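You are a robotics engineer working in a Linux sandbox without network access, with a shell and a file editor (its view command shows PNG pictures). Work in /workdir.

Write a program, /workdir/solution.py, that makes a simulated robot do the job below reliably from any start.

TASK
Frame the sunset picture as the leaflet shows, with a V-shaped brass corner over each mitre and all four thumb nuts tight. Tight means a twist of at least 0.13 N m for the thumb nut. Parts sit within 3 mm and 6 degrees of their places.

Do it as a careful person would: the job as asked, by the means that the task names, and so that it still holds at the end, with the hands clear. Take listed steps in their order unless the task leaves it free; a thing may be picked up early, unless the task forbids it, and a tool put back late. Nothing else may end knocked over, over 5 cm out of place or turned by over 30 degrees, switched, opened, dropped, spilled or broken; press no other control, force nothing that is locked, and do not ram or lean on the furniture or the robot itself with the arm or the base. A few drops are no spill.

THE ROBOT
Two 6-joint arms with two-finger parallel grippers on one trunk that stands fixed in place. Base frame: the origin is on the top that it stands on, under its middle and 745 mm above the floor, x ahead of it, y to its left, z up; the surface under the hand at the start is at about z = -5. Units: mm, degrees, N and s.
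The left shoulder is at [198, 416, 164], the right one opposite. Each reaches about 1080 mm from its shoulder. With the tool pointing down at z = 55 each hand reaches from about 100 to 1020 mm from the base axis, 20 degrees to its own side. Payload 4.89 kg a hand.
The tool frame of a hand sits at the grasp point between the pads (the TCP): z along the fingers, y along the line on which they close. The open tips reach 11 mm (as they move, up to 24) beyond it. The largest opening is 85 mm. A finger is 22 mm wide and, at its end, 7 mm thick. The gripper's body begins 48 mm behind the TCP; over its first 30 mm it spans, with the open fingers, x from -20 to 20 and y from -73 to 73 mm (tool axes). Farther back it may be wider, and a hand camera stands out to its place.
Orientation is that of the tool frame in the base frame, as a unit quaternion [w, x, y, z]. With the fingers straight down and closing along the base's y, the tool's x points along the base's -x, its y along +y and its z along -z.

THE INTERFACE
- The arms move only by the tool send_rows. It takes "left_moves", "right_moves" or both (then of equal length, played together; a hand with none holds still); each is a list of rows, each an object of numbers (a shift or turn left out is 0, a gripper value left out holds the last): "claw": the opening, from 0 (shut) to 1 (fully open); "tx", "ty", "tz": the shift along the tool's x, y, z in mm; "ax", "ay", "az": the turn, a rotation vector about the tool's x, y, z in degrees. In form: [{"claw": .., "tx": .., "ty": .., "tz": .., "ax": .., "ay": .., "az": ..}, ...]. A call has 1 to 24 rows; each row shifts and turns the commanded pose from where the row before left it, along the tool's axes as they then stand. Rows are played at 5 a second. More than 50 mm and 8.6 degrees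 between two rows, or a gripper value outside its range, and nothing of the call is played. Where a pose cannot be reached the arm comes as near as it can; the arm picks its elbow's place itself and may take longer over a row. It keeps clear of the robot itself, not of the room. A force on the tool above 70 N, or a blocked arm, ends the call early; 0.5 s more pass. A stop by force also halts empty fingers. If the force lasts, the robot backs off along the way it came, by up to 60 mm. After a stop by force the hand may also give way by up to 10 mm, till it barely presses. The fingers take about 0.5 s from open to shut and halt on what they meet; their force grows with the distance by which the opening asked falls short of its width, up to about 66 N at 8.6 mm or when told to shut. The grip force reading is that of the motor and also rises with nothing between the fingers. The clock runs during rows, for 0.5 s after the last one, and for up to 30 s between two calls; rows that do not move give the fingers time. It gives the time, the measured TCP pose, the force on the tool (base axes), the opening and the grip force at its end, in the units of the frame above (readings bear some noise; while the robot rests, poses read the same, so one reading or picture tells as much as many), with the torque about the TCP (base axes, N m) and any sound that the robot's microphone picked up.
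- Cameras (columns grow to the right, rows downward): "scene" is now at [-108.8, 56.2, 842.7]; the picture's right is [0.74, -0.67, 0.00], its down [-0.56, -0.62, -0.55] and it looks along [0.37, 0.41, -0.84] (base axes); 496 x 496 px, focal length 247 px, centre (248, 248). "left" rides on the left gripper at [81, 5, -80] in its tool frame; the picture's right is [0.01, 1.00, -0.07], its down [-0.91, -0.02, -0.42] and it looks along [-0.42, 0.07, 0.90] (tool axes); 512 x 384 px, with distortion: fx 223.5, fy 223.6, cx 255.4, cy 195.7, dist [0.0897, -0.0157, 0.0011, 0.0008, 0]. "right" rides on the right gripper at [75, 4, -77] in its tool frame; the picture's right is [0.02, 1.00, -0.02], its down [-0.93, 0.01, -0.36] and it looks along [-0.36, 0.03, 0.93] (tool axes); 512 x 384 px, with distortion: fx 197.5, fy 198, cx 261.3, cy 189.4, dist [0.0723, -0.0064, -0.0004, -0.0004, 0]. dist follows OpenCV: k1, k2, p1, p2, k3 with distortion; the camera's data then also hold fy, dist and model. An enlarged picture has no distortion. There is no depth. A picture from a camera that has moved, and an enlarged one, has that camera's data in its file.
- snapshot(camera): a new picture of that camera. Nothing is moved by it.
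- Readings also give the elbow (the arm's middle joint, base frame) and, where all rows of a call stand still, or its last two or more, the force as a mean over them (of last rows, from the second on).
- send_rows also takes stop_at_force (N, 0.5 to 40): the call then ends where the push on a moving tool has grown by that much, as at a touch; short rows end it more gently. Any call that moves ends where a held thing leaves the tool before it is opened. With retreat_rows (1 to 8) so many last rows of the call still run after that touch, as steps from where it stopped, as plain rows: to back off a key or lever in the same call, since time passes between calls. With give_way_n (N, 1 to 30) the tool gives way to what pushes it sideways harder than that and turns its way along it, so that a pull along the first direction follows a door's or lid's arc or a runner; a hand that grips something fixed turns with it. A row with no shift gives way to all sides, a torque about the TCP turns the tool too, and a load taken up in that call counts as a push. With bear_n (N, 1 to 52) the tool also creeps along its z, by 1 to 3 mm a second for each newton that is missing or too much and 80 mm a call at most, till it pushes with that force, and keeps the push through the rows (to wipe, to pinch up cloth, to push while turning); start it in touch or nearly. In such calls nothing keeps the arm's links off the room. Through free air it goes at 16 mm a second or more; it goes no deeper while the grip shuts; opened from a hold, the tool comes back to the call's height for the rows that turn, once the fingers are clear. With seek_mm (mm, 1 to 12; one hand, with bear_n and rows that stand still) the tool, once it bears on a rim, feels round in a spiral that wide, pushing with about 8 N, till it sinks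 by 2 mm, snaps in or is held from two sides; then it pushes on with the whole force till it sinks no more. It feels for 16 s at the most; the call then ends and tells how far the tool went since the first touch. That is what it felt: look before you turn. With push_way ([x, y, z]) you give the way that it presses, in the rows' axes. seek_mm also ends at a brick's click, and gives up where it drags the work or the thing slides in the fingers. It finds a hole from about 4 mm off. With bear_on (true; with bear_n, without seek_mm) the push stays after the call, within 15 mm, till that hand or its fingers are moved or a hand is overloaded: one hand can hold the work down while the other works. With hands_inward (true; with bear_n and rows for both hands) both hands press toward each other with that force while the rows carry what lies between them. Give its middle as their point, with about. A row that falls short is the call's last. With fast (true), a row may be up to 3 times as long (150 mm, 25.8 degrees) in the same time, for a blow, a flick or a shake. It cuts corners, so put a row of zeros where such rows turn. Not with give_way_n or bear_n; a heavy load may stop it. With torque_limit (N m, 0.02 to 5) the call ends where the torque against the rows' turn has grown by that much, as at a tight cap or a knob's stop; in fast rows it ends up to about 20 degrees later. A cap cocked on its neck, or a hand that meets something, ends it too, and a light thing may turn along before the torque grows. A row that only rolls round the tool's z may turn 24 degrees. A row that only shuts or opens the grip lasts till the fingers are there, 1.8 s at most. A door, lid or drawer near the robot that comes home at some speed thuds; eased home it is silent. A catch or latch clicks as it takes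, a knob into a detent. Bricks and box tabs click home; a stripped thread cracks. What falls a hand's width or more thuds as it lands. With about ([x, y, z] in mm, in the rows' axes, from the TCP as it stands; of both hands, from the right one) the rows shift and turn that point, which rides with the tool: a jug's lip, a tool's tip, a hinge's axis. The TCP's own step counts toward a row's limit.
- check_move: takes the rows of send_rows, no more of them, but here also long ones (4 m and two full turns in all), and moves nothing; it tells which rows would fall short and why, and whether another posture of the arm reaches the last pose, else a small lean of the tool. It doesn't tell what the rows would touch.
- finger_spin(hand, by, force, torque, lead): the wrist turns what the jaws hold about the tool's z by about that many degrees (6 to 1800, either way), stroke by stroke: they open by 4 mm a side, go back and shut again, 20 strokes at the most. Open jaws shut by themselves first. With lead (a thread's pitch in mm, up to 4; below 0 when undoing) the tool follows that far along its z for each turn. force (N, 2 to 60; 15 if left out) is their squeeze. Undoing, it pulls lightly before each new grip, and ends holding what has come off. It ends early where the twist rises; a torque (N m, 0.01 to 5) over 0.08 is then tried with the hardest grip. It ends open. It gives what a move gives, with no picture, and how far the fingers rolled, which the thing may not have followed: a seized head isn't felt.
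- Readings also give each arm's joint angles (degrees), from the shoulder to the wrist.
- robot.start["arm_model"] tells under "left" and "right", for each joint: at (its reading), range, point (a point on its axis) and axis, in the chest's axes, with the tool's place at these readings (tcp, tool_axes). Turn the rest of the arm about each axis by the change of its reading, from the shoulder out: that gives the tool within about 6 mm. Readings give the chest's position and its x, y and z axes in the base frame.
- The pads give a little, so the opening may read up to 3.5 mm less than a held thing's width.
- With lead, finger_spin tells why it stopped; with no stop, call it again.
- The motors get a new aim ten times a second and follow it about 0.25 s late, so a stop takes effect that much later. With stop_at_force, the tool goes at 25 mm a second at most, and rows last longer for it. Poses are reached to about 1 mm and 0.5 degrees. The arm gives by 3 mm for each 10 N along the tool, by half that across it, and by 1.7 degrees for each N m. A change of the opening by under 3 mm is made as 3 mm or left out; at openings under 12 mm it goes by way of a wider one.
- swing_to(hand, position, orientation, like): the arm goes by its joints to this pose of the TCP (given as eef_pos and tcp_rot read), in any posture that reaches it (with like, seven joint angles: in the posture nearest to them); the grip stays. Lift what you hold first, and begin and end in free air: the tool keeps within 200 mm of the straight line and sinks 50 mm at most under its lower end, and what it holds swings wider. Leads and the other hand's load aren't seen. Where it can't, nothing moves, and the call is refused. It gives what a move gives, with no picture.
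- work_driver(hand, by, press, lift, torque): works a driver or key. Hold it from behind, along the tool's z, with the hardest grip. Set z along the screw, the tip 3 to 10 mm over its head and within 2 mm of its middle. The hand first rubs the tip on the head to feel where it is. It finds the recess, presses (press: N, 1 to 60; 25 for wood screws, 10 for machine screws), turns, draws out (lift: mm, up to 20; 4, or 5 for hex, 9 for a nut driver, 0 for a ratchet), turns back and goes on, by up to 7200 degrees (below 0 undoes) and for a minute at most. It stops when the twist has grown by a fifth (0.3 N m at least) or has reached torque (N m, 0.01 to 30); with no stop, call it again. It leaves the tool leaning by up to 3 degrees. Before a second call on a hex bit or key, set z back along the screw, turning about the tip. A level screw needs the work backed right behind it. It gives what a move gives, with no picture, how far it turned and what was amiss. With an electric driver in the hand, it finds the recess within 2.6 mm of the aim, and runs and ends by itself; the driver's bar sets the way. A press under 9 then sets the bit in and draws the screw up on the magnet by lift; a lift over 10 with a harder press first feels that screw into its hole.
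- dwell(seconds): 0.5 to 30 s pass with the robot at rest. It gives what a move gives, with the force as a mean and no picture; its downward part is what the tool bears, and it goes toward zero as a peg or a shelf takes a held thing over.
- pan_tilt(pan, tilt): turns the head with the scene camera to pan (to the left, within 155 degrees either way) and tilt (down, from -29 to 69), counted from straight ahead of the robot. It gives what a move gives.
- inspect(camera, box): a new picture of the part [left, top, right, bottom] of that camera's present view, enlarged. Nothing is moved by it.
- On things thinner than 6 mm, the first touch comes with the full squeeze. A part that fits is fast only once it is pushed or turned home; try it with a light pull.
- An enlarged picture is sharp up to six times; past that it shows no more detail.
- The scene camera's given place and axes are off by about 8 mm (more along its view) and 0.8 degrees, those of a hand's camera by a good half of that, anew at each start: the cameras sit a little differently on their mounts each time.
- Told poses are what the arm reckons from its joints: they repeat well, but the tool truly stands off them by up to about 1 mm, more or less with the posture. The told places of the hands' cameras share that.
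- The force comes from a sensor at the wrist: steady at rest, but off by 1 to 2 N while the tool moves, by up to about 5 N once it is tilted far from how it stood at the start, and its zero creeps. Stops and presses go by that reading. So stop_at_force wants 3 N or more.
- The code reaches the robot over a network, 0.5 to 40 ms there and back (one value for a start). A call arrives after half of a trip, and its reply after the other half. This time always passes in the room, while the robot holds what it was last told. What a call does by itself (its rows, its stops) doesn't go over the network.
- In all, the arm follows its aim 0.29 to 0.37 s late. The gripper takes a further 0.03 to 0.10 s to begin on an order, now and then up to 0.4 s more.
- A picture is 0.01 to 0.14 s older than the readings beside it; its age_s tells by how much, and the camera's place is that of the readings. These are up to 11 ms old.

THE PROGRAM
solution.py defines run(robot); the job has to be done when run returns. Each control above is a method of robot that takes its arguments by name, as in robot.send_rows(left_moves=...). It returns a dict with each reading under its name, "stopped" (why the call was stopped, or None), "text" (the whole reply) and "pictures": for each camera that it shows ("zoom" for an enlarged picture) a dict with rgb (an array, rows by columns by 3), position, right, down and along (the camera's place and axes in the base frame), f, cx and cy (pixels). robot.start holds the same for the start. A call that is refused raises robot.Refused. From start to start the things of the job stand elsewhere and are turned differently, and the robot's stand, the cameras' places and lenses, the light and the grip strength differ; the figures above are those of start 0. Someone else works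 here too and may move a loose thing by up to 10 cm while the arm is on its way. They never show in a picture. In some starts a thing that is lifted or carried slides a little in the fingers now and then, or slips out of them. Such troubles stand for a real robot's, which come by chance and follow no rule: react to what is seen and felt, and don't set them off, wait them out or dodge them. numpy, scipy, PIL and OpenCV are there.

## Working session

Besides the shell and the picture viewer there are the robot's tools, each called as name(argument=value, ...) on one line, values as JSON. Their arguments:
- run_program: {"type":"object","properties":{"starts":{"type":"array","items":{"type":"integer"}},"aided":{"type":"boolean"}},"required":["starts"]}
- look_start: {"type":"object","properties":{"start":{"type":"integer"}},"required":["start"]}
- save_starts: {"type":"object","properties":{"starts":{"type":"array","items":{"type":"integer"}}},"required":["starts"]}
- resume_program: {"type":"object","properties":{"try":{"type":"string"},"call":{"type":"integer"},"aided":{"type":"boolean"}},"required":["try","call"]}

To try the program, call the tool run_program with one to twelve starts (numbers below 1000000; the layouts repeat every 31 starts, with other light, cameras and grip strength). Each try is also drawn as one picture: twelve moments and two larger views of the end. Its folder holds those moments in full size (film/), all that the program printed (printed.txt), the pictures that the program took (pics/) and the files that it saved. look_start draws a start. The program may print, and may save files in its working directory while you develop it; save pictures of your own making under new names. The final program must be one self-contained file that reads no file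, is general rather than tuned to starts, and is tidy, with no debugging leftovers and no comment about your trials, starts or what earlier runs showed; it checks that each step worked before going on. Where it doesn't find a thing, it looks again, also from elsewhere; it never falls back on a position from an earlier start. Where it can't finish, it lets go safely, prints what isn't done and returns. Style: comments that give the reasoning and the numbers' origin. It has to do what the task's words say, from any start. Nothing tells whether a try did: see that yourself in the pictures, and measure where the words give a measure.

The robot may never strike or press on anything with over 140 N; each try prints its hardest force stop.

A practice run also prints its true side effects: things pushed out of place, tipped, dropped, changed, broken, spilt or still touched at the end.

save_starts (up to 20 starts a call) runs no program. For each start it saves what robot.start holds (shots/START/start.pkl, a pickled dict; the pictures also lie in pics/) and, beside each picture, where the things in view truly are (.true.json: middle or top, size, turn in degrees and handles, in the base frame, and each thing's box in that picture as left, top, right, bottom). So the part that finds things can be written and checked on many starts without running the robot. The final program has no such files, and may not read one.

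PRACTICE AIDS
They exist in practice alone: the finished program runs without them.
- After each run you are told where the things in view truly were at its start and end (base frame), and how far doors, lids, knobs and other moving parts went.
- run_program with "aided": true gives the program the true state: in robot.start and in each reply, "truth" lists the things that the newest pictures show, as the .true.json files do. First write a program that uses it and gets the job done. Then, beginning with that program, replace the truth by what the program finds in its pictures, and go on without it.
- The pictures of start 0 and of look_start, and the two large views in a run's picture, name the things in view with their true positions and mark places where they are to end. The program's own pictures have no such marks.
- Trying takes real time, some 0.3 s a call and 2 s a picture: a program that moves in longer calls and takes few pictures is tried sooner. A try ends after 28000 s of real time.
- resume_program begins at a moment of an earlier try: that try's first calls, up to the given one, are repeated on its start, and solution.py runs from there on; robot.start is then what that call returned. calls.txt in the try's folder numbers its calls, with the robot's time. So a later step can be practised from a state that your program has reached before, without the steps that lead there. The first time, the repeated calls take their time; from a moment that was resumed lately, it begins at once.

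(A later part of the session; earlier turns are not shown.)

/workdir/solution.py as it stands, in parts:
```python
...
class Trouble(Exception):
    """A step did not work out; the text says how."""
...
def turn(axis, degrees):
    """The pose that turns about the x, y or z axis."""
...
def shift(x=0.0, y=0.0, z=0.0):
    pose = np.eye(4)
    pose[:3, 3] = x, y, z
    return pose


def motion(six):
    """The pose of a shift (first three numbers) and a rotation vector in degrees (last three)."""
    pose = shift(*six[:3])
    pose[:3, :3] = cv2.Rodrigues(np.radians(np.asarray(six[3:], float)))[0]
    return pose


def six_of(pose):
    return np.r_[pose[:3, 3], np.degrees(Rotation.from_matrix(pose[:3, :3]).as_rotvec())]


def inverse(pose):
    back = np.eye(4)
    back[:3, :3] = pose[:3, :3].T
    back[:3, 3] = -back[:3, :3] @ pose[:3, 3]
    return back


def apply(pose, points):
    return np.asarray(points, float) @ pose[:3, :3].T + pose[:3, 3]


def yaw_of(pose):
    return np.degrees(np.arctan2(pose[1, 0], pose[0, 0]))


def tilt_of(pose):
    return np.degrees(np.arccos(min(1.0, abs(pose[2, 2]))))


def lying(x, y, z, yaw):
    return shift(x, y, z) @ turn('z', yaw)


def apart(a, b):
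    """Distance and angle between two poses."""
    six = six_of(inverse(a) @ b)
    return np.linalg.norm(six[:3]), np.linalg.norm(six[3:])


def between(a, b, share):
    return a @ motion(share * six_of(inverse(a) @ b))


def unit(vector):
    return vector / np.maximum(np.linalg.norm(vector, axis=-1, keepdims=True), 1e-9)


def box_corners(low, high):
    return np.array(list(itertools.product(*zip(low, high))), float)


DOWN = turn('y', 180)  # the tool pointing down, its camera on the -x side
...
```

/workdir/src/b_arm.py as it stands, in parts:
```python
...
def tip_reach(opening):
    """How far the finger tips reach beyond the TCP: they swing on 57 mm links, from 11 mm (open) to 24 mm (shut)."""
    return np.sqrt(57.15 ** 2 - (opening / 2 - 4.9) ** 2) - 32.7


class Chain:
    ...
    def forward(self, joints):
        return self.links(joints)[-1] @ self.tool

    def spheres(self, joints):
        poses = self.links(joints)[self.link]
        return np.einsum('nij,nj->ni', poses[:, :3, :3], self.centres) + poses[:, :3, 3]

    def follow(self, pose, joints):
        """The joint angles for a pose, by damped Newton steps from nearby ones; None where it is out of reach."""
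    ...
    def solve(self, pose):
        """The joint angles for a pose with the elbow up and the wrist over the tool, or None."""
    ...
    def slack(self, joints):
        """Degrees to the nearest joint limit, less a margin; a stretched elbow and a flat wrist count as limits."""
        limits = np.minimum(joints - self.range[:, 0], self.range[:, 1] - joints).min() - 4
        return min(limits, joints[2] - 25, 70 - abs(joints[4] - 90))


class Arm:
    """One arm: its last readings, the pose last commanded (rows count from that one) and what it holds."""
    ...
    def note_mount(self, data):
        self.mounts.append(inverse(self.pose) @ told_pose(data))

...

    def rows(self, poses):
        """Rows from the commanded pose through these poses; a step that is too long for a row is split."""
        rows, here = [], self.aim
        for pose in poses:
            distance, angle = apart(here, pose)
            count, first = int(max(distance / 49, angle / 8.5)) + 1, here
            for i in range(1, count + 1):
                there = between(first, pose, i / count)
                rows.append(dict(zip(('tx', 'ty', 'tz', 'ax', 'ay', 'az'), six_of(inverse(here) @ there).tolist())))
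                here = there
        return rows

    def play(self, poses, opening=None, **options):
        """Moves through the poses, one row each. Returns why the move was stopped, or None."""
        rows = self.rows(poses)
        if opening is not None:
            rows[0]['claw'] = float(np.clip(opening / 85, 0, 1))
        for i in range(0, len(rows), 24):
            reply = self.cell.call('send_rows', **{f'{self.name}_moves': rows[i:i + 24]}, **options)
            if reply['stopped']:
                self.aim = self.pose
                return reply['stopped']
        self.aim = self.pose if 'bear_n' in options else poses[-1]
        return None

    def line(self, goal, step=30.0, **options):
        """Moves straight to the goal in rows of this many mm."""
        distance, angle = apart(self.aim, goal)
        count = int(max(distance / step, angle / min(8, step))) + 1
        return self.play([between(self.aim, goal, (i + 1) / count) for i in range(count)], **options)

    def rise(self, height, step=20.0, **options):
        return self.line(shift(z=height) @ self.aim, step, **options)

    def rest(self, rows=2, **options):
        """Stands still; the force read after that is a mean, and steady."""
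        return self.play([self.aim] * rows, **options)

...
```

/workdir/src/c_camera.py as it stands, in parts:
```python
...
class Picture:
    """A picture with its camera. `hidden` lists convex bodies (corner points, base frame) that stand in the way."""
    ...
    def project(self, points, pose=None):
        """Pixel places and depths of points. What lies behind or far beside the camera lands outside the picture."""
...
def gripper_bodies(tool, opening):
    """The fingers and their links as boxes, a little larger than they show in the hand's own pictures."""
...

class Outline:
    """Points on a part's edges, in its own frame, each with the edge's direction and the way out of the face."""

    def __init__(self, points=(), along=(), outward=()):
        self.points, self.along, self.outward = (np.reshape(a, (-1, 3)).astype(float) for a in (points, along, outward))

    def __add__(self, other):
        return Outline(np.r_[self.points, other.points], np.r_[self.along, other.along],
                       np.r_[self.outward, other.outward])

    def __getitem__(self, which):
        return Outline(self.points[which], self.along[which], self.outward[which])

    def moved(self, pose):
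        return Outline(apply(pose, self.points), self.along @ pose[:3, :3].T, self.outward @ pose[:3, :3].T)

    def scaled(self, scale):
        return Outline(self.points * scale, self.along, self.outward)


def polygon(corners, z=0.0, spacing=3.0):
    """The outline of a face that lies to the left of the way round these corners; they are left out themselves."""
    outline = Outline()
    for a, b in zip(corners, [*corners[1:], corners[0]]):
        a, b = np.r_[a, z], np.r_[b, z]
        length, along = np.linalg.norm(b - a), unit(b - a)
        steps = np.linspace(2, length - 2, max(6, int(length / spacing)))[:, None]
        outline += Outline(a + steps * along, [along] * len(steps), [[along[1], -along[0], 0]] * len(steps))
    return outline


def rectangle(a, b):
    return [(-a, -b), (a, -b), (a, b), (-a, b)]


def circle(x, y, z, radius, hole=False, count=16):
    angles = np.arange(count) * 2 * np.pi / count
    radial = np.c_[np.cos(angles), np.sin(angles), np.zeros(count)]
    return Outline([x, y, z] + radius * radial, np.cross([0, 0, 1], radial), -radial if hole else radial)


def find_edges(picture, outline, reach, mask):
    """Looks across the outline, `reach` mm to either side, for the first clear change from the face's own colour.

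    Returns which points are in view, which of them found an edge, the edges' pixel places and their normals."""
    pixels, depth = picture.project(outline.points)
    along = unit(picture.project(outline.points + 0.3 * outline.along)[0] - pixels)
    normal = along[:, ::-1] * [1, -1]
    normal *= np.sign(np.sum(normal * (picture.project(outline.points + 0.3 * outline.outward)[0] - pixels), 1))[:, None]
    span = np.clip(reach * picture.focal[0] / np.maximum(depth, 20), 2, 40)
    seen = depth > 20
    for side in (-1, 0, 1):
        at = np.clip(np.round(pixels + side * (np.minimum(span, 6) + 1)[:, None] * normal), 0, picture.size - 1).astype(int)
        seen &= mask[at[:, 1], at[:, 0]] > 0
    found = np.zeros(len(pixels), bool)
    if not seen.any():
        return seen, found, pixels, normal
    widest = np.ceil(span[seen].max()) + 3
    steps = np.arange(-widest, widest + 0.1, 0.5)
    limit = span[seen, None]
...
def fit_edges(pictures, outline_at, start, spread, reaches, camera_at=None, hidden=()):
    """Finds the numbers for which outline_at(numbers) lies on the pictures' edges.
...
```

View /workdir/dev/m.png

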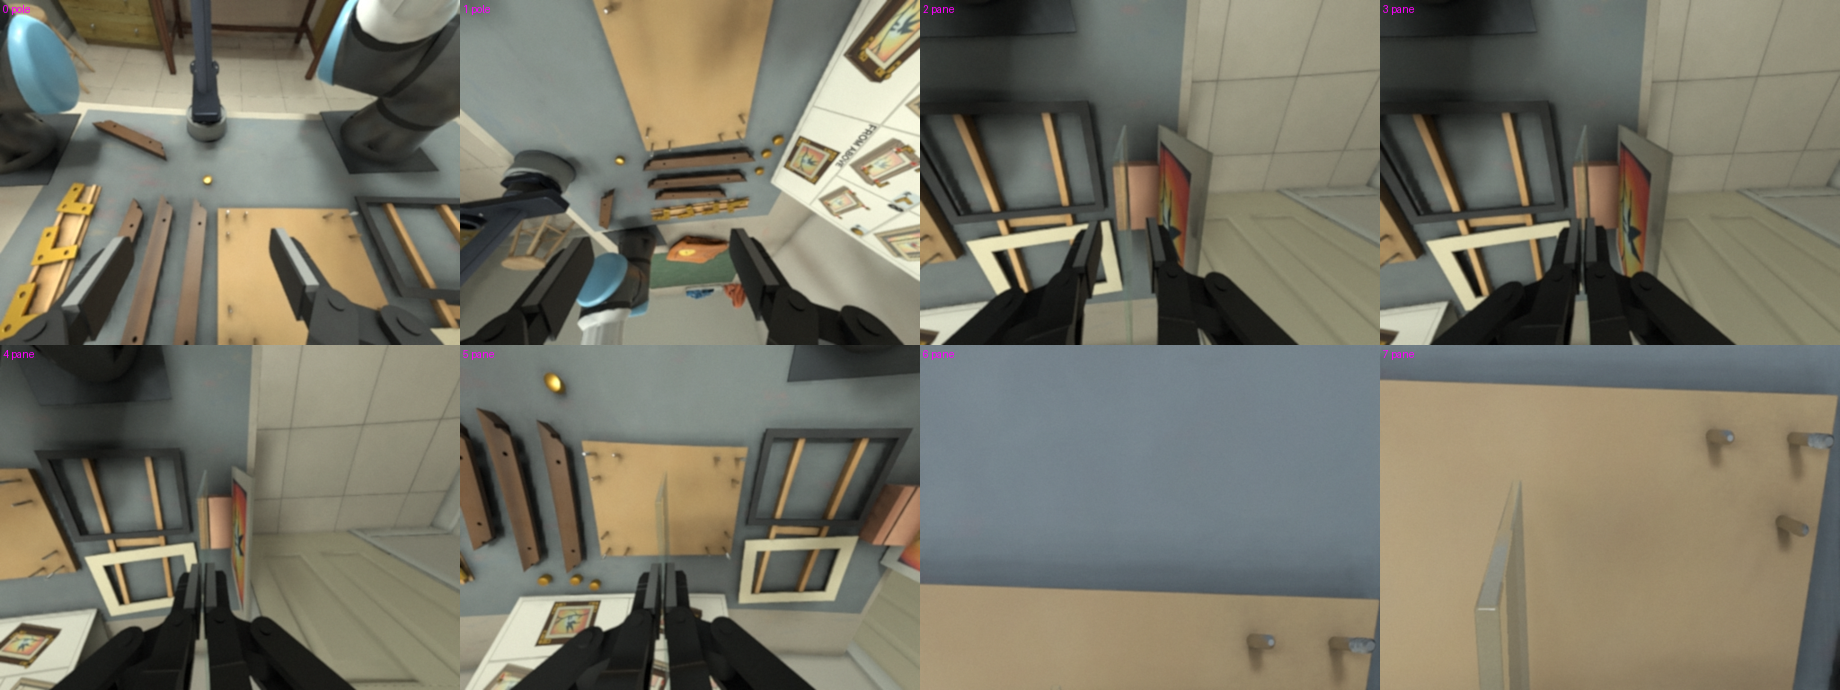

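```bash
cd /workdir
python3 - <<'E'
import re
p='src/b_arm.py'; t=open(p).read()
a=t.index('    def rows(self, poses):'); b=t.index('    def line(self')
t=t[:a]+'''    def rows(self, poses):
        """Rows from the commanded pose through these poses, and where they end. A step too long for a row is split.

        Rows are rounded to 0.1 mm and degrees, so each one takes up what the rounding of the last has left over."""
        rows, here = [], self.aim
        for pose in poses:
            distance, angle = apart(here, pose)
            count, first = int(max(distance / 49, angle / 8.3)) + 1, here
            for i in range(1, count + 1):
                step = np.round(six_of(inverse(here) @ between(first, pose, i / count)), 1)
                rows.append(dict(zip(('tx', 'ty', 'tz', 'ax', 'ay', 'az'), step.tolist())))
                here = here @ motion(step)
        return rows, here

    def play(self, poses, opening=None, **options):
        """Moves through the poses, one row each. Returns why the move was stopped, or None."""
        rows, end = self.rows(poses)
        if opening is not None:
            rows[0]['claw'] = float(np.clip(opening / 85, 0, 1))
        stopped = None
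        for i in range(0, len(rows), 24):
            stopped = self.cell.call('send_rows', **{f'{self.name}_moves': rows[i:i + 24]}, **options)['stopped']
            if stopped:
                break
        self.aim = self.pose if stopped or 'bear_n' in options else end
        return stopped

'''+t[b:]
t+='''    def settle(self, goal, tolerance=0.5):
        """Goes to a pose in free air and corrects what the readings show to be left; the joints stick within 0.5 mm."""
        self.line(goal)
        for attempt in range(4):
            self.rest(1)
            distance, angle = apart(self.pose, goal)
            if attempt == 3 or max(distance, 1.8 * angle) < tolerance:  # 1 degree is 1.8 mm at a sheet's end
                break
            self.aim = between(self.aim, self.pose, 0.7)
            self.play([goal @ motion([1.5, 1.5, -1, 0, 0, 0.6]), goal @ motion([-1, -1, -1, 0, 0, -0.4]), goal])

    def lower(self, goal, force=4.0, step=4.0):
        """Moves straight to the goal unless something is touched. Returns by how many mm the tool stayed short."""
        way = unit(goal[:3, 3] - self.aim[:3, 3])
        if not self.line(goal, step, stop_at_force=force):
            return 0.0
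        short = max(0.01, way @ (goal[:3, 3] - self.pose[:3, 3]))
        self.aim = shift(*(-short * way)) @ goal  # a stop leaves the commanded pose on the line
        return short

'''
open(p,'w').write(t)
p='src/c_camera.py'; t=open(p).read()
a=t.index('class Outline:'); b=t.index('def rectangle')
t=t[:a]+'''class Outline:
    """Points on a part's edges, each with the edge's direction, the way out of the face, and the wall below it."""

    def __init__(self, points=(), along=(), outward=(), wall=None):
        self.points, self.along, self.outward = (np.reshape(a, (-1, 3)).astype(float) for a in (points, along, outward))
        self.wall = np.zeros_like(self.points) + (0 if wall is None else wall)

    def columns(self):
        return self.points, self.along, self.outward, self.wall

    def __add__(self, other):
        return Outline(*(np.r_[a, b] for a, b in zip(self.columns(), other.columns())))

    def __getitem__(self, which):
        return Outline(*(column[which] for column in self.columns()))

    def moved(self, pose):
        return Outline(apply(pose, self.points), *(column @ pose[:3, :3].T for column in self.columns()[1:]))

    def scaled(self, scale, swell=0.0):
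        return Outline(self.points * scale + swell * self.outward, self.along, self.outward, self.wall * scale)


def polygon(corners, z=0.0, wall=0.0, spacing=3.0):
    """The outline of a face that lies to the left of the way round these corners; they are left out themselves."""
    outline = Outline()
    for a, b in zip(corners, [*corners[1:], corners[0]]):
        a, b = np.r_[a, z], np.r_[b, z]
        length, along = np.linalg.norm(b - a), unit(b - a)
        steps = np.linspace(2, length - 2, max(6, int(length / spacing)))[:, None]
        outline += Outline(a + steps * along, [along] * len(steps), [[along[1], -along[0], 0]] * len(steps), [0, 0, -wall])
    return outline


'''+t[b:]
t=t.replace('''    seen = depth > 20
''','''    # Where the wall below an edge shows, its two borders blur into one or are taken for each other: leave those out.
    wall = np.sum(normal * (picture.project(outline.points + outline.wall)[0] - pixels), 1)
    seen = (depth > 20) & (wall < 0.7)
''')
t+='''
def fit_pose(pictures, outline, pose, spread, reaches=(4, 2, 1), frame=None, hidden=()):
    """Refines a part's pose by shifts and turns in `frame` (its own, if none is given), each within about `spread`.

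    Blur makes bright parts look a little larger and dark ones smaller; a seventh number takes that up."""
    frame = pose if frame is None else frame
    within = inverse(frame) @ pose

    def outline_at(numbers):
        return outline.scaled(1, numbers[6]).moved(frame @ motion(numbers[:6]) @ within)

    numbers, share, count = fit_edges(pictures, outline_at, np.zeros(7), [*spread, 0.05], reaches, hidden=hidden)
    return frame @ motion(numbers[:6]) @ within, share, count

'''
open(p,'w').write(t)
E
cat > src/d_parts.py <<'E'

# ---------------------------------------------------------------------------------------------------------------------
# The parts. Sizes were measured from calibrated close-ups, for a 200 x 150 picture; a kit is these times one scale.

PANEL = (119.0, 94.0, 13.0)  # half length, half width, thickness
SHEET = (100.0, 75.0)  # half length and half width of picture, spacer, mount and pane; the pins leave 0.5 mm round them
THICKNESS = {'picture': 3.0, 'spacer': 5.0, 'mount': 3.0, 'pane': 3.0}
LEVEL = {'picture': 0.0, 'spacer': 3.0, 'mount': 8.0, 'pane': 11.0}  # of each sheet's underside over the panel
BAR = {'spacer': 12.0, 'mount': 24.0}  # from the outer edge to the window
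STUD = (103.0, 78.0, 35.5)  # place and height of a threaded stud; a pin stands 32 mm from it along either side
PIN_GAP, PIN_HEIGHT = 32.0, 27.0  # the pins taper from 5 to 2 mm at the top, so they catch what is within 1.7 mm
RAIL_HALF = {'long rail': 118.5, 'short rail': 93.5}
RAIL_OUT, RAIL_IN, RAIL_HEIGHT, RAIL_LIP = 16.0, 10.0, 22.0, 8.0  # the holes' line to the outer and the inner edge
LEG_HALF, LEG_END, BRASS = 8.75, 43.75, 4.0  # a corner's leg: half its width, knee hole to its end, thickness
NUT_RADIUS, NUT_HEIGHT = 9.5, 13.5
REST_HEIGHT = {'spacer': 11.0, 'mount': 11.0, 'corner': 12.0, 'picture': 6.0, 'pane': 6.0}  # what they lie or stand on


def shape_of(kind):
    """A part's outline and the boxes (low and high corner) that hold it, in its own frame.

    That frame lies in the underside: in the middle for the sheets and a nut, between the holes of a rail (y outward),
    in the knee hole of a corner (legs along -x and -y). The panel's lies in its top."""
    if kind == 'panel':
        a, b, thickness = PANEL
        studs = [((x - 3, y - 3, 0), (x + 3, y + 3, STUD[2])) for x, y in rectangle(*STUD[:2])]
        pins = [((x - 3, y - 3, 0), (x + 3, y + 3, PIN_HEIGHT))
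                for x, y in rectangle(STUD[0] - PIN_GAP, STUD[1]) + rectangle(STUD[0], STUD[1] - PIN_GAP)]
        return polygon(rectangle(a, b), 0, thickness), [((-a, -b, -thickness), (a, b, 0)), *studs, *pins]
    if kind in THICKNESS:
        (a, b), top = SHEET, THICKNESS[kind]
        outline = polygon(rectangle(a, b), top, top)
        if kind not in BAR:
            return outline, [((-a, -b, 0), (a, b, top))]
        c, d = a - BAR[kind], b - BAR[kind]
        return (outline + polygon(rectangle(c, d)[::-1], top, top),
                [((-a, -b, 0), (a, -d, top)), ((-a, d, 0), (a, b, top)),
                 ((-a, -b, 0), (-c, b, top)), ((c, -b, 0), (a, b, top))])
    if kind in RAIL_HALF:
        half, inner = RAIL_HALF[kind], RAIL_HALF[kind] - RAIL_OUT - RAIL_IN
        corners = [(half, RAIL_OUT), (-half, RAIL_OUT), (-inner, -RAIL_IN), (inner, -RAIL_IN)]
        outline = polygon(corners, RAIL_HEIGHT, RAIL_LIP, 2.0)
        notch = half + 0.5 - RAIL_OUT  # where the stud passes through the mitre
        outline = outline[np.hypot(np.abs(outline.points[:, 0]) - notch, outline.points[:, 1]) > 5]
        for side in (-1, 1):
            outline += circle(side * (notch - PIN_GAP), 0, RAIL_HEIGHT, 2.7, hole=True)
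        return outline, [((-inner - 6, -RAIL_IN, 0), (inner + 6, RAIL_OUT, RAIL_HEIGHT)),
                         ((-half, 3, 0), (half, RAIL_OUT, RAIL_HEIGHT))]
    if kind == 'corner':
        w, e = LEG_HALF, LEG_END
        outline = polygon([(w, w), (-e, w), (-e, -w), (-w, -w), (-w, -e), (w, -e)], BRASS, BRASS, 1.5)
        for x, y in ((0, 0), (-PIN_GAP, 0), (0, -PIN_GAP)):
            outline += circle(x, y, BRASS, 3.25, hole=True)
        return outline, [((-e, -w, 0), (w, w, BRASS)), ((-w, -e, 0), (w, w, BRASS))]
    r = NUT_RADIUS
    return circle(0, 0, NUT_HEIGHT, r, count=40), [((-r, -r, 0), (r, r, NUT_HEIGHT))]


class Part:
    def __init__(self, kind, pose, scale):
        self.kind, self.pose, self.scale = kind, pose, scale
        self.seat = None  # its pose on the panel, once it is there
        self.nominal, self.nominal_boxes = shape_of(kind)

    @property
    def outline(self):
        return self.nominal.scaled(self.scale)

    @property
    def boxes(self):
        return np.array(self.nominal_boxes, float) * self.scale

    def bodies(self, pose=None):
        return [apply(self.pose if pose is None else pose, box_corners(*box)) for box in self.boxes]

    def hull(self):
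        """Points all over the part, in its own frame, no more than 40 mm apart."""
        grids = [[np.linspace(a, b, 2 + int((b - a) / 40)) for a, b in zip(*box)] for box in self.boxes]
        return np.concatenate([np.array(list(itertools.product(*grid))) for grid in grids])

    def distance(self, points):
        local = apply(inverse(self.pose), points)
        return np.min([box_distance(local, *box) for box in self.boxes], axis=0)


def box_distance(points, low, high):
    beyond = np.maximum(low - points, points - high)
    return np.linalg.norm(np.maximum(beyond, 0), axis=-1) + np.minimum(beyond.max(-1), 0)


def finger_points(opening):
    """Points on the fingers and their links in the tool frame: 22 mm wide, 7 mm thick at the end, then spreading."""
    profile = [(0, 0), (7, 0), (9, 10), (12, 22), (16, 36), (28, 48), (38, 62)]
    return np.array([(x, side * (opening / 2 + out), tip_reach(opening) - up)
                     for x in (-11, -4, 4, 11) for side in (-1, 1) for out, up in profile])

E
cat > src/e_cell.py <<'E'

# ---------------------------------------------------------------------------------------------------------------------
# The cell: what is known of the room, and moves through it

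POLE = [((0, 0, z), 55) for z in (0, 40)] + [((-0.17 * z, 0, z), 40) for z in range(80, 880, 40)]  # the head's stand
CARRY = 68.0  # over the table; clears the finished frame, which is 53 mm high


class Cell:
    def __init__(self, robot):
        self.robot = robot
        self.readings = dict(robot.start)
        self.left, self.right = Arm(self, 'left'), Arm(self, 'right')
        self.table = -5.0  # as told, until it is measured
        self.scale = 1.0
        self.parts = []
        self.panel = None
        self.leaflet = None  # the pose of the middle of its foot, x toward the wall
        self.held = {}

    def call(self, name, **arguments):
        reply = getattr(self.robot, name)(**arguments)
        self.readings.update(reply)
        return reply

    def other(self, arm):
        return self.right if arm is self.left else self.left

    def loose(self, *kinds):
        return [part for part in self.parts if part.seat is None and (not kinds or part.kind in kinds)]

    def seated(self, *kinds):
        return [part for part in self.parts if part.seat is not None and (not kinds or part.kind in kinds)]

    # Pictures

    def look(self, arm, at=None, picture=None):
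        """A picture from a hand; with `at` (points) an enlarged one of where they lie in an earlier picture."""
        if at is None:
            data = self.call('snapshot', camera=arm.name)['pictures'][arm.name]
            arm.note_mount(data)
        else:
            pixels = np.clip(picture.project(at)[0], 0, picture.size - 1)
            low, high = pixels.min(0), pixels.max(0)
            half = np.clip(((high - low + 16) / picture.size).max(), 1 / 6, 1) * picture.size / 2  # sharp up to 6 times
            middle = np.clip((low + high) / 2, half, picture.size - half)
            box = np.r_[middle - half, middle + half].astype(int).tolist()
            data = self.call('inspect', camera=arm.name, box=box)['pictures']['zoom']
        return Picture(data, arm.camera_error, gripper_bodies(arm.pose, arm.opening))

    # Clearance

    def room_distance(self, points):
        """How far points are from the leaflet, the wall behind it, the head's stand and the sheets in the rack."""
        distance = np.min([np.linalg.norm(points - centre, axis=1) - radius for centre, radius in POLE], axis=0)
        if self.leaflet is not None:
            # The leaflet is up to 440 mm wide and leans back 200 mm over 280 of height, with the wall just behind.
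            x, y, z = apply(inverse(self.leaflet), points).T
            wedge = np.maximum.reduce([0.57 * z - 0.82 * x, np.abs(y) - 235, z - 285])
            distance = np.minimum.reduce([distance, wedge, 185 - x])
        for part in self.loose('picture', 'pane'):
            if part not in self.held.values():
                distance = np.minimum(distance, part.distance(points) + getattr(part, 'excused', 0))
        return distance

    def clearance(self, arm, joints, load=None):
        """The least room that the arm, and what it holds, has to the room and to the other arm."""
        centres, radii, link = arm.chain.spheres(joints), arm.chain.radii, arm.chain.link
        other = self.other(arm)
        theirs = other.chain.spheres(other.joints)
        gaps = [np.min(self.room_distance(centres[link > 0]) - radii[link > 0]),
                np.min(self.room_distance(centres[link == 0]) - radii[link == 0]) + 10,  # these radii are generous
                np.min(np.linalg.norm(centres[:, None] - theirs, axis=2) - radii[:, None] - other.chain.radii) - 15,
                np.min((centres[:, 2] - radii)[(link > 0) & (link < 5)]) - self.table - 55]
        load = np.r_[arm.load if load is None else load, [[0, 0, 15]]]
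        points = apply(arm.chain.forward(joints), load)
        own = link < 3
        gaps.append(np.min(np.linalg.norm(centres[link == 5, None] - centres[link < 2], axis=2)
                           - radii[link == 5, None] - radii[link < 2]))
        gaps.append(np.min(np.linalg.norm(points[:, None] - np.r_[centres[own], theirs], axis=2)
                           - np.r_[radii[own], other.chain.radii]))
        gaps.append(np.min(self.room_distance(points)) + 10)
        return min(gaps)

    def ease(self, arm, pose, load=None):
        """How comfortable a pose is: its clearance in mm or its slack in degrees, whichever is less; 30 is plenty."""
        joints = arm.chain.solve(pose)
        return -99.0 if joints is None else min(self.clearance(arm, joints, load), 3 * arm.chain.slack(joints), 30)

    # Ways

    def lowest(self, arm, pose):
        return apply(pose, np.r_[arm.load, [[0, 0, 24]]])[:, 2].min()

    def way(self, arm, goal, height, straight):
        """Joint angles along a way: up to `height` (of the lowest point carried), across, and down to the goal."""
        chain = arm.chain
        ends = [shift(z=max(0, self.table + height - self.lowest(arm, pose))) @ pose for pose in (arm.aim, goal)]
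        path = [chain.follow(arm.aim, arm.joints)]

        def extend(a, b):
            count = int(max(apart(a, b)[0] / 40, apart(a, b)[1] / 8)) + 1
            for i in range(count if apart(a, b)[0] + apart(a, b)[1] > 0.5 else 0):
                if path[-1] is not None:
                    path.append(chain.follow(between(a, b, (i + 1) / count), path[-1]))

        extend(arm.aim, ends[0])
        if straight:
            extend(*ends)
        else:
            first, last = path[-1], chain.solve(ends[1])
            if first is None or last is None:
                return None
            poses = [chain.forward(first + share * (last - first)) for share in np.linspace(0, 1, 9)]
            length, angle = np.sum([apart(a, b) for a, b in zip(poses, poses[1:])], axis=0)
            count = int(max(length / 42, angle / 7.8)) + 1
            for share in np.arange(1, count + 1) / count:
                joints = first + share * (last - first)
                pose = chain.forward(joints)  # the joints' way may sag: keep it up
                path.append(chain.follow(shift(z=max(0, self.table + height - self.lowest(arm, pose))) @ pose, joints))
        extend(ends[1], goal)
        return None if any(joints is None or chain.slack(joints) < -3 for joints in path[1:]) else path

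    def travel(self, arm, goal, opening=None):
        """Takes the lowest way to the goal that keeps 20 mm clear of everything, or as clear as its ends are."""
        joints = arm.chain.solve(goal)
        if joints is None:
            raise Trouble(f'the {arm.name} arm does not reach {goal[:3, 3].round()}')
        wanted = min(20, self.clearance(arm, arm.joints) - 2, self.clearance(arm, joints) - 2)
        ways = []
        for height, straight in itertools.product((CARRY, 130, 200, 300), (True, False)):
            path = self.way(arm, goal, height, straight)
            if path is None:
                continue
            if len(path) == 1:
                path.append(joints)
            gap = min(self.clearance(arm, joints) for joints in path[1:])
            if gap > min(wanted, 3):
                ways.append((gap, [arm.chain.forward(joints) for joints in path[1:-1]] + [goal]))
                if gap >= wanted:
                    break
        if not ways:
            raise Trouble(f'the {arm.name} arm finds no clear way to {goal[:3, 3].round()}')
        poses = max(ways, key=lambda way: way[0])[1]
        if len(arm.load):  # start and stop gently with a part in the hand
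            poses = [between(arm.aim, poses[0], 0.3), *poses[:-1], between(([arm.aim] + poses)[-2], goal, 0.7), goal]
        stopped = arm.play(poses, opening)
        distance, angle = apart(arm.pose, goal)
        if stopped or distance > 6 or angle > 3:
            arm.aim = arm.pose
            raise Trouble(f'the {arm.name} arm stopped {distance:.0f} mm short of {goal[:3, 3].round()}: {stopped}')

    def view_pose(self, arm, point, distance, yaw, lean=0.0):
        """The tool pose from which a point shows at this distance, 15 degrees over the picture's middle: the fingers
        take up the picture's lower part."""
        tool = turn('z', yaw) @ turn('y', lean) @ DOWN
        sight = apply(tool @ arm.mount, distance * np.array([0, -0.26, 0.97]))
        return shift(*(point - sight)) @ tool

    def heading(self, arm, point):
        """The yaw at which the hand's camera is on the side of the arm's own base."""
        return np.degrees(np.arctan2(*(point - arm.chain.base)[1::-1]))

E
cat > src/f_calib.py <<'E'

# ---------------------------------------------------------------------------------------------------------------------
# Measuring the panel, and the hand cameras against it

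def frame_outline(cell):
    """The edges that show where the panel is, in its frame: its own, and those of the rails that cover them."""
    outline = cell.panel.outline
    for rail in cell.seated(*RAIL_HALF):
        local = apply(inverse(rail.seat), outline.points)
        outline = outline[local[:, 1] < -RAIL_IN * cell.scale - 8]
    for rail in cell.seated(*RAIL_HALF):
        edges = rail.outline
        outline += edges[(np.abs(edges.outward[:, 1]) > 0.99) & (edges.wall[:, 2] < 0)].moved(rail.seat)
    return outline


def set_panel(cell, pose):
    cell.panel.pose = pose
    for part in cell.seated():
        part.pose = pose @ part.seat


def calibrate(cell, arm):
    """Finds how the hand's camera truly sits, together with the panel's pose and the kit's scale.

    Turned views fix the camera's place across the tool, leaning ones its place along it, and near and far ones the
    scale. Then a touch on the panel ties the finger tips' height to the camera's."""
    centre = cell.panel.pose[:3, 3]
    heading = cell.heading(arm, centre)
    wishes = [(0, 0, 400, 0), (0, 22, 230, 0), (70, 0, 260, 60), (100, 22, 280, 0), (0, -18, 290, -70), (-80, 12, 260, 0)]
    pictures = []
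    for yaw, lean, distance, aside in wishes:
        point = centre + apply(turn('z', heading + yaw), [0, aside, 0])
        poses = [cell.view_pose(arm, point, distance + up, heading + yaw + more, lean * part)
                 for part, up, more in itertools.product((1, 0.5, 0), (0, 60), (0, -25, 25))]
        pose = next((pose for pose in poses if cell.ease(arm, pose) > 15), None)
        if pose is not None:
            cell.travel(arm, pose, opening=85)
            arm.rest(1)
            pictures.append(cell.look(arm))
    first = not (cell.left.calibrated or cell.right.calibrated)
    nominal, guess = frame_outline(cell).scaled(1 / cell.scale), cell.panel.pose

    def outline_at(numbers):
        return nominal.scaled(numbers[10], numbers[11]).moved(guess @ lying(*numbers[6:10]))

    numbers, share, _ = fit_edges(
        pictures, outline_at, [*arm.camera_error, 0, 0, 0, 0, cell.scale, 0],
        [5, 5, 5, 0.5, 0.5, 0.5, 8, 8, 6, 3, 0.03 if first else 1e-4, 0.05], (12, 7, 4, 2, 1.2, 1),
        camera_at=lambda picture, numbers: picture.told @ motion(numbers[:6]))
    log('calibration', arm.name, len(pictures), numbers, share)
    if len(pictures) < 4 or share < 0.75:
        raise Trouble(f'the {arm.name} camera could not be measured against the panel')
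    arm.camera_error, arm.calibrated = numbers[:6], True
    cell.scale = numbers[10]
    for part in [cell.panel, *cell.parts]:
        part.scale = cell.scale
    set_panel(cell, guess @ lying(*numbers[6:10]))
    cell.table = cell.panel.pose[2, 3] - PANEL[2] * cell.scale
    if not cell.seated():
        arm.drop = -feel_height(cell, arm, (0, 0), 0.0)
        log('drop', arm.drop)


def feel_height(cell, arm, place, expected, above=10.0):
    """Touches the frame at a place (panel frame) with shut fingers; returns the height there less the expected one."""
    point = apply(cell.panel.pose, [*place, expected])
    tool = lying(*point, cell.heading(arm, point)) @ shift(z=tip_reach(0)) @ DOWN
    cell.travel(arm, shift(z=above) @ tool, opening=0)
    arm.rest(1)
    arm.lower(shift(z=-6) @ tool, force=3, step=2)
    height = arm.pose[2, 3] - tool[2, 3]
    arm.rise(20)
    return height

E
cat > build.sh <<'E'
#!/bin/bash
# ./build.sh [dev main file]  -> solution.py
cd /workdir
cat src/[a-y]_*.py ${1:-src/z_main.py} > solution.py
python3 -m py_compile solution.py && wc -l solution.py
E
chmod +x build.sh
cat > dev/devlib.py <<'E'

import pickle, os, time, traceback
np.set_printoptions(suppress=True, precision=2, linewidth=170)
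SHOTS = []
CALLS = [0]
TRUTH = {}
def log(*a):
    print(f'[{CALLS[0]}]', *[round(float(x), 2) if isinstance(x, (float, np.floating)) else x for x in a], flush=True)
_call = Cell.call
def call(self, name, **kw):
    CALLS[0] += 1
    r = _call(self, name, **kw)
    if r.get('truth'): TRUTH['now'] = r['truth']
    for line in r.get('text', '').split('\n'):
        if any(w in line.lower() for w in ('sound', 'heard', 'left the', 'slid', 'short', 'thud', 'crack', 'click')): log('   TEXT', line[:200])
    return r
Cell.call = call
def P(pose): return np.r_[pose[:3, 3], yaw_of(pose), tilt_of(pose)]
def save(cell, name):
    robot, readings = cell.robot, cell.readings
    cell.robot = None; cell.readings = {k: v for k, v in readings.items() if k not in ('pictures', 'truth')}
    d = {k: (v if not isinstance(v, (Arm, Part)) else None) for k, v in cell.__dict__.items()}
    part = lambda p: dict(kind=p.kind, pose=p.pose, scale=p.scale, seat=p.seat, extra={k: v for k, v in p.__dict__.items() if not k.startswith('nominal')})
    state = dict(cell={k: v for k, v in d.items() if k not in ('parts', 'held', 'left', 'right', 'panel', 'robot')}, parts=[part(p) for p in cell.parts], panel=part(cell.panel) if cell.panel else None,
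                 arms={a.name: {k: v for k, v in a.__dict__.items() if k not in ('cell', 'chain')} for a in (cell.left, cell.right)}, calls=CALLS[0], start=START[0])
    pickle.dump(state, open(f'state_{name}.pkl', 'wb'))
    cell.robot, cell.readings = robot, readings
    log('SAVED', name)
START = [None]
def load(robot, path):
    state = pickle.load(open(path, 'rb'))
    class Fake: start = state['start']
    cell = Cell(Fake); cell.robot = robot; START[0] = state['start']
    cell.__dict__.update(state['cell']); cell.readings.update(robot.start or {})
    def part(d):
        p = Part(d['kind'], d['pose'], d['scale']); p.__dict__.update(d['extra']); return p
    cell.parts = [part(d) for d in state['parts']]; cell.panel = part(state['panel']) if state['panel'] else None
    for a in (cell.left, cell.right): a.__dict__.update(state['arms'][a.name])
    CALLS[0] = state['calls']
    return cell
NAMES = {'frame back panel': 'panel', 'sunset picture': 'picture', 'black spacer': 'spacer', 'cream window mount': 'mount', 'clear pane': 'pane',
         'long frame rail': 'long rail', 'short frame rail': 'short rail', 'brass corner': 'corner', 'thumb nut': 'nut'}
def truth_pose(t, s):
    k = NAMES[t['name']]; T = lying(*t['centre'], t['yaw'])
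    if k == 'panel': return T @ shift(z=(13 - 24.25) * s)
    if k in ('picture', 'pane') and t['tilt'] > 45: return T @ turn('x', 90) @ shift(z=-1.5 * s)
    if k in THICKNESS: return T @ shift(z=-THICKNESS[k] / 2 * s)
    if k in RAIL_HALF: return T @ turn('z', 180) @ shift(0, -3 * s, -11 * s)
    if k == 'corner': return T @ turn('z', 180) @ shift(17.5 * s, 17.5 * s, -2 * s)
    return T @ shift(z=-6.75 * s)
def from_truth(cell, things):
    s = [t for t in things if t['name'] == 'frame back panel'][0]['size'][0] / 238
    cell.scale = s
    for t in things:
        if t['name'] in NAMES:
            p = Part(NAMES[t['name']], truth_pose(t, s), s)
            if p.kind == 'panel': cell.panel = p
            else: cell.parts.append(p)
        if t['name'] == 'framing leaflet': cell.leaflet = lying(*t['centre'][:2], t['foot_top_z'][0], t['yaw'] + 90) @ shift(-t['size'][1] / 2)
def tell_truth(*kinds):
    for t in TRUTH.get('now', []):
        if NAMES.get(t['name']) in kinds: log('   truth', t['name'], t['centre'], t['yaw'], t['tilt'], t['foot_top_z'])
E
cat > dev/m1.py <<'E'
def run(robot):
    START[0]=robot.start
    cell=Cell(robot); from_truth(cell,robot.start['truth'])
    if cell.leaflet is None: cell.leaflet=lying(641,42,-2,-5)@shift(-98)
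    t=time.time()
    calibrate(cell,cell.left)
    log(P(cell.panel.pose),cell.scale,six_of(inverse(cell.left.aim)@cell.left.pose),time.time()-t)
    save(cell,'calib')
E
cat dev/devlib.py dev/m1.py > dev/_m.py; ./build.sh dev/_m.py
```

```text
902 solution.py
```

run_program(starts=[27], aided=true)

```text
start 27: the program ran to its end; ended at 28 s after 22 calls; force stops 0; side effects: none; picture: runs/011_start27/film.png
truly, at the start (base frame, mm): frame back panel middle [340.0, 141.0, 24.0], turned -92.0 degrees; sunset picture middle [375.0, 596.0, 86.0], turned -5.0 degrees; black spacer middle [305.0, 403.0, 13.0], turned -93.0 degrees; cream window mount middle [495.0, 402.0, 12.0], turned -90.0 degrees; clear pane middle [371.0, 548.0, 86.0], turned -5.0 degrees; long frame rail middle [339.0, -29.0, 10.0], turned -6.0 degrees; short frame rail middle [307.0, -150.0, 10.0], turned -10.0 degrees; long frame rail middle [329.0, -95.0, 10.0], turned -7.0 degrees; short frame rail middle [47.0, -178.0, 10.0], turned 61.0 degrees; brass corner middle [198.0, -243.0, 12.0], turned 79.0 degrees; brass corner middle [275.0, -250.0, 12.0], turned 96.0 degrees; brass corner middle [357.0, -249.0, 12.0], turned 92.0 degrees; brass corner middle [439.0, -255.0, 12.0], turned -83.0 degrees; thumb nut middle [165.0, -2.0, 5.0], turned 77.0 degrees; thumb nut middle [509.0, -19.0, 5.0], turned -178.0 degrees; thumb nut middle [493.0, -53.0, 5.0], turned 61.0 degrees
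truly, at the end (base frame, mm): frame back panel middle [340.0, 141.0, 24.0], turned -92.0 degrees; sunset picture middle [375.0, 596.0, 86.0], turned -5.0 degrees; black spacer middle [305.0, 403.0, 13.0], turned -93.0 degrees; cream window mount middle [495.0, 402.0, 12.0], turned -90.0 degrees; clear pane middle [371.0, 548.0, 86.0], turned -5.0 degrees; long frame rail middle [339.0, -29.0, 10.0], turned -6.0 degrees; short frame rail middle [307.0, -150.0, 10.0], turned -10.0 degrees; long frame rail middle [329.0, -95.0, 10.0], turned -7.0 degrees; short frame rail middle [47.0, -178.0, 10.0], turned 61.0 degrees; brass corner middle [198.0, -243.0, 12.0], turned 79.0 degrees; brass corner middle [275.0, -250.0, 12.0], turned 96.0 degrees; brass corner middle [357.0, -249.0, 12.0], turned 92.0 degrees; brass corner middle [439.0, -255.0, 12.0], turned -83.0 degrees; thumb nut middle [165.0, -2.0, 5.0], turned 77.0 degrees; thumb nut middle [509.0, -19.0, 5.0], turned -178.0 degrees; thumb nut middle [493.0, -53.0, 5.0], turned 61.0 degrees
[18] calibration left 6 [-0.39  1.33  7.92 -0.3  -0.34  0.29  0.71 -0.24  0.58 -0.54  1.09 -0.16] 0.96
[22] drop -0.17
[22] [339.73 140.29  12.39 -92.54   0.  ] 1.09 [ 0.73 -0.3   0.4  -0.15 -0.06  0.03] 22.07
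[22] SAVED calib
```

```bash
cd /workdir && ls . src dev runs && wc -l src/*.py dev/*.py
```

```text
.:
__pycache__
build.sh
dev
pics
runs
shots
solution.py
src
start0

dev:
_m.py
ba.py
ba2.py
devlib.py
geo.py
geo2.py
lib0.py
m.png
m1.png
m1.py
m2.png
m3.png
mont.py
probe1.py
show.py
tab.py
tab.txt
v0.py
x27.npy

runs:
002_start1
004_start1
005_start1
006_start1
007_start27
008_start27
009_start27
010_start27
011_start27

src:
a_head.py
b_arm.py
c_camera.py
d_parts.py
e_cell.py
f_calib.py
   92 src/a_head.py
  210 src/b_arm.py
  196 src/c_camera.py
   96 src/d_parts.py
  163 src/e_cell.py
   75 src/f_calib.py
   70 dev/_m.py
   30 dev/ba.py
   33 dev/ba2.py
   62 dev/devlib.py
   42 dev/geo.py
   25 dev/geo2.py
   60 dev/lib0.py
    8 dev/m1.py
   14 dev/mont.py
   41 dev/probe1.py
    8 dev/show.py
    9 dev/tab.py
   44 dev/v0.py
 1278 total
```

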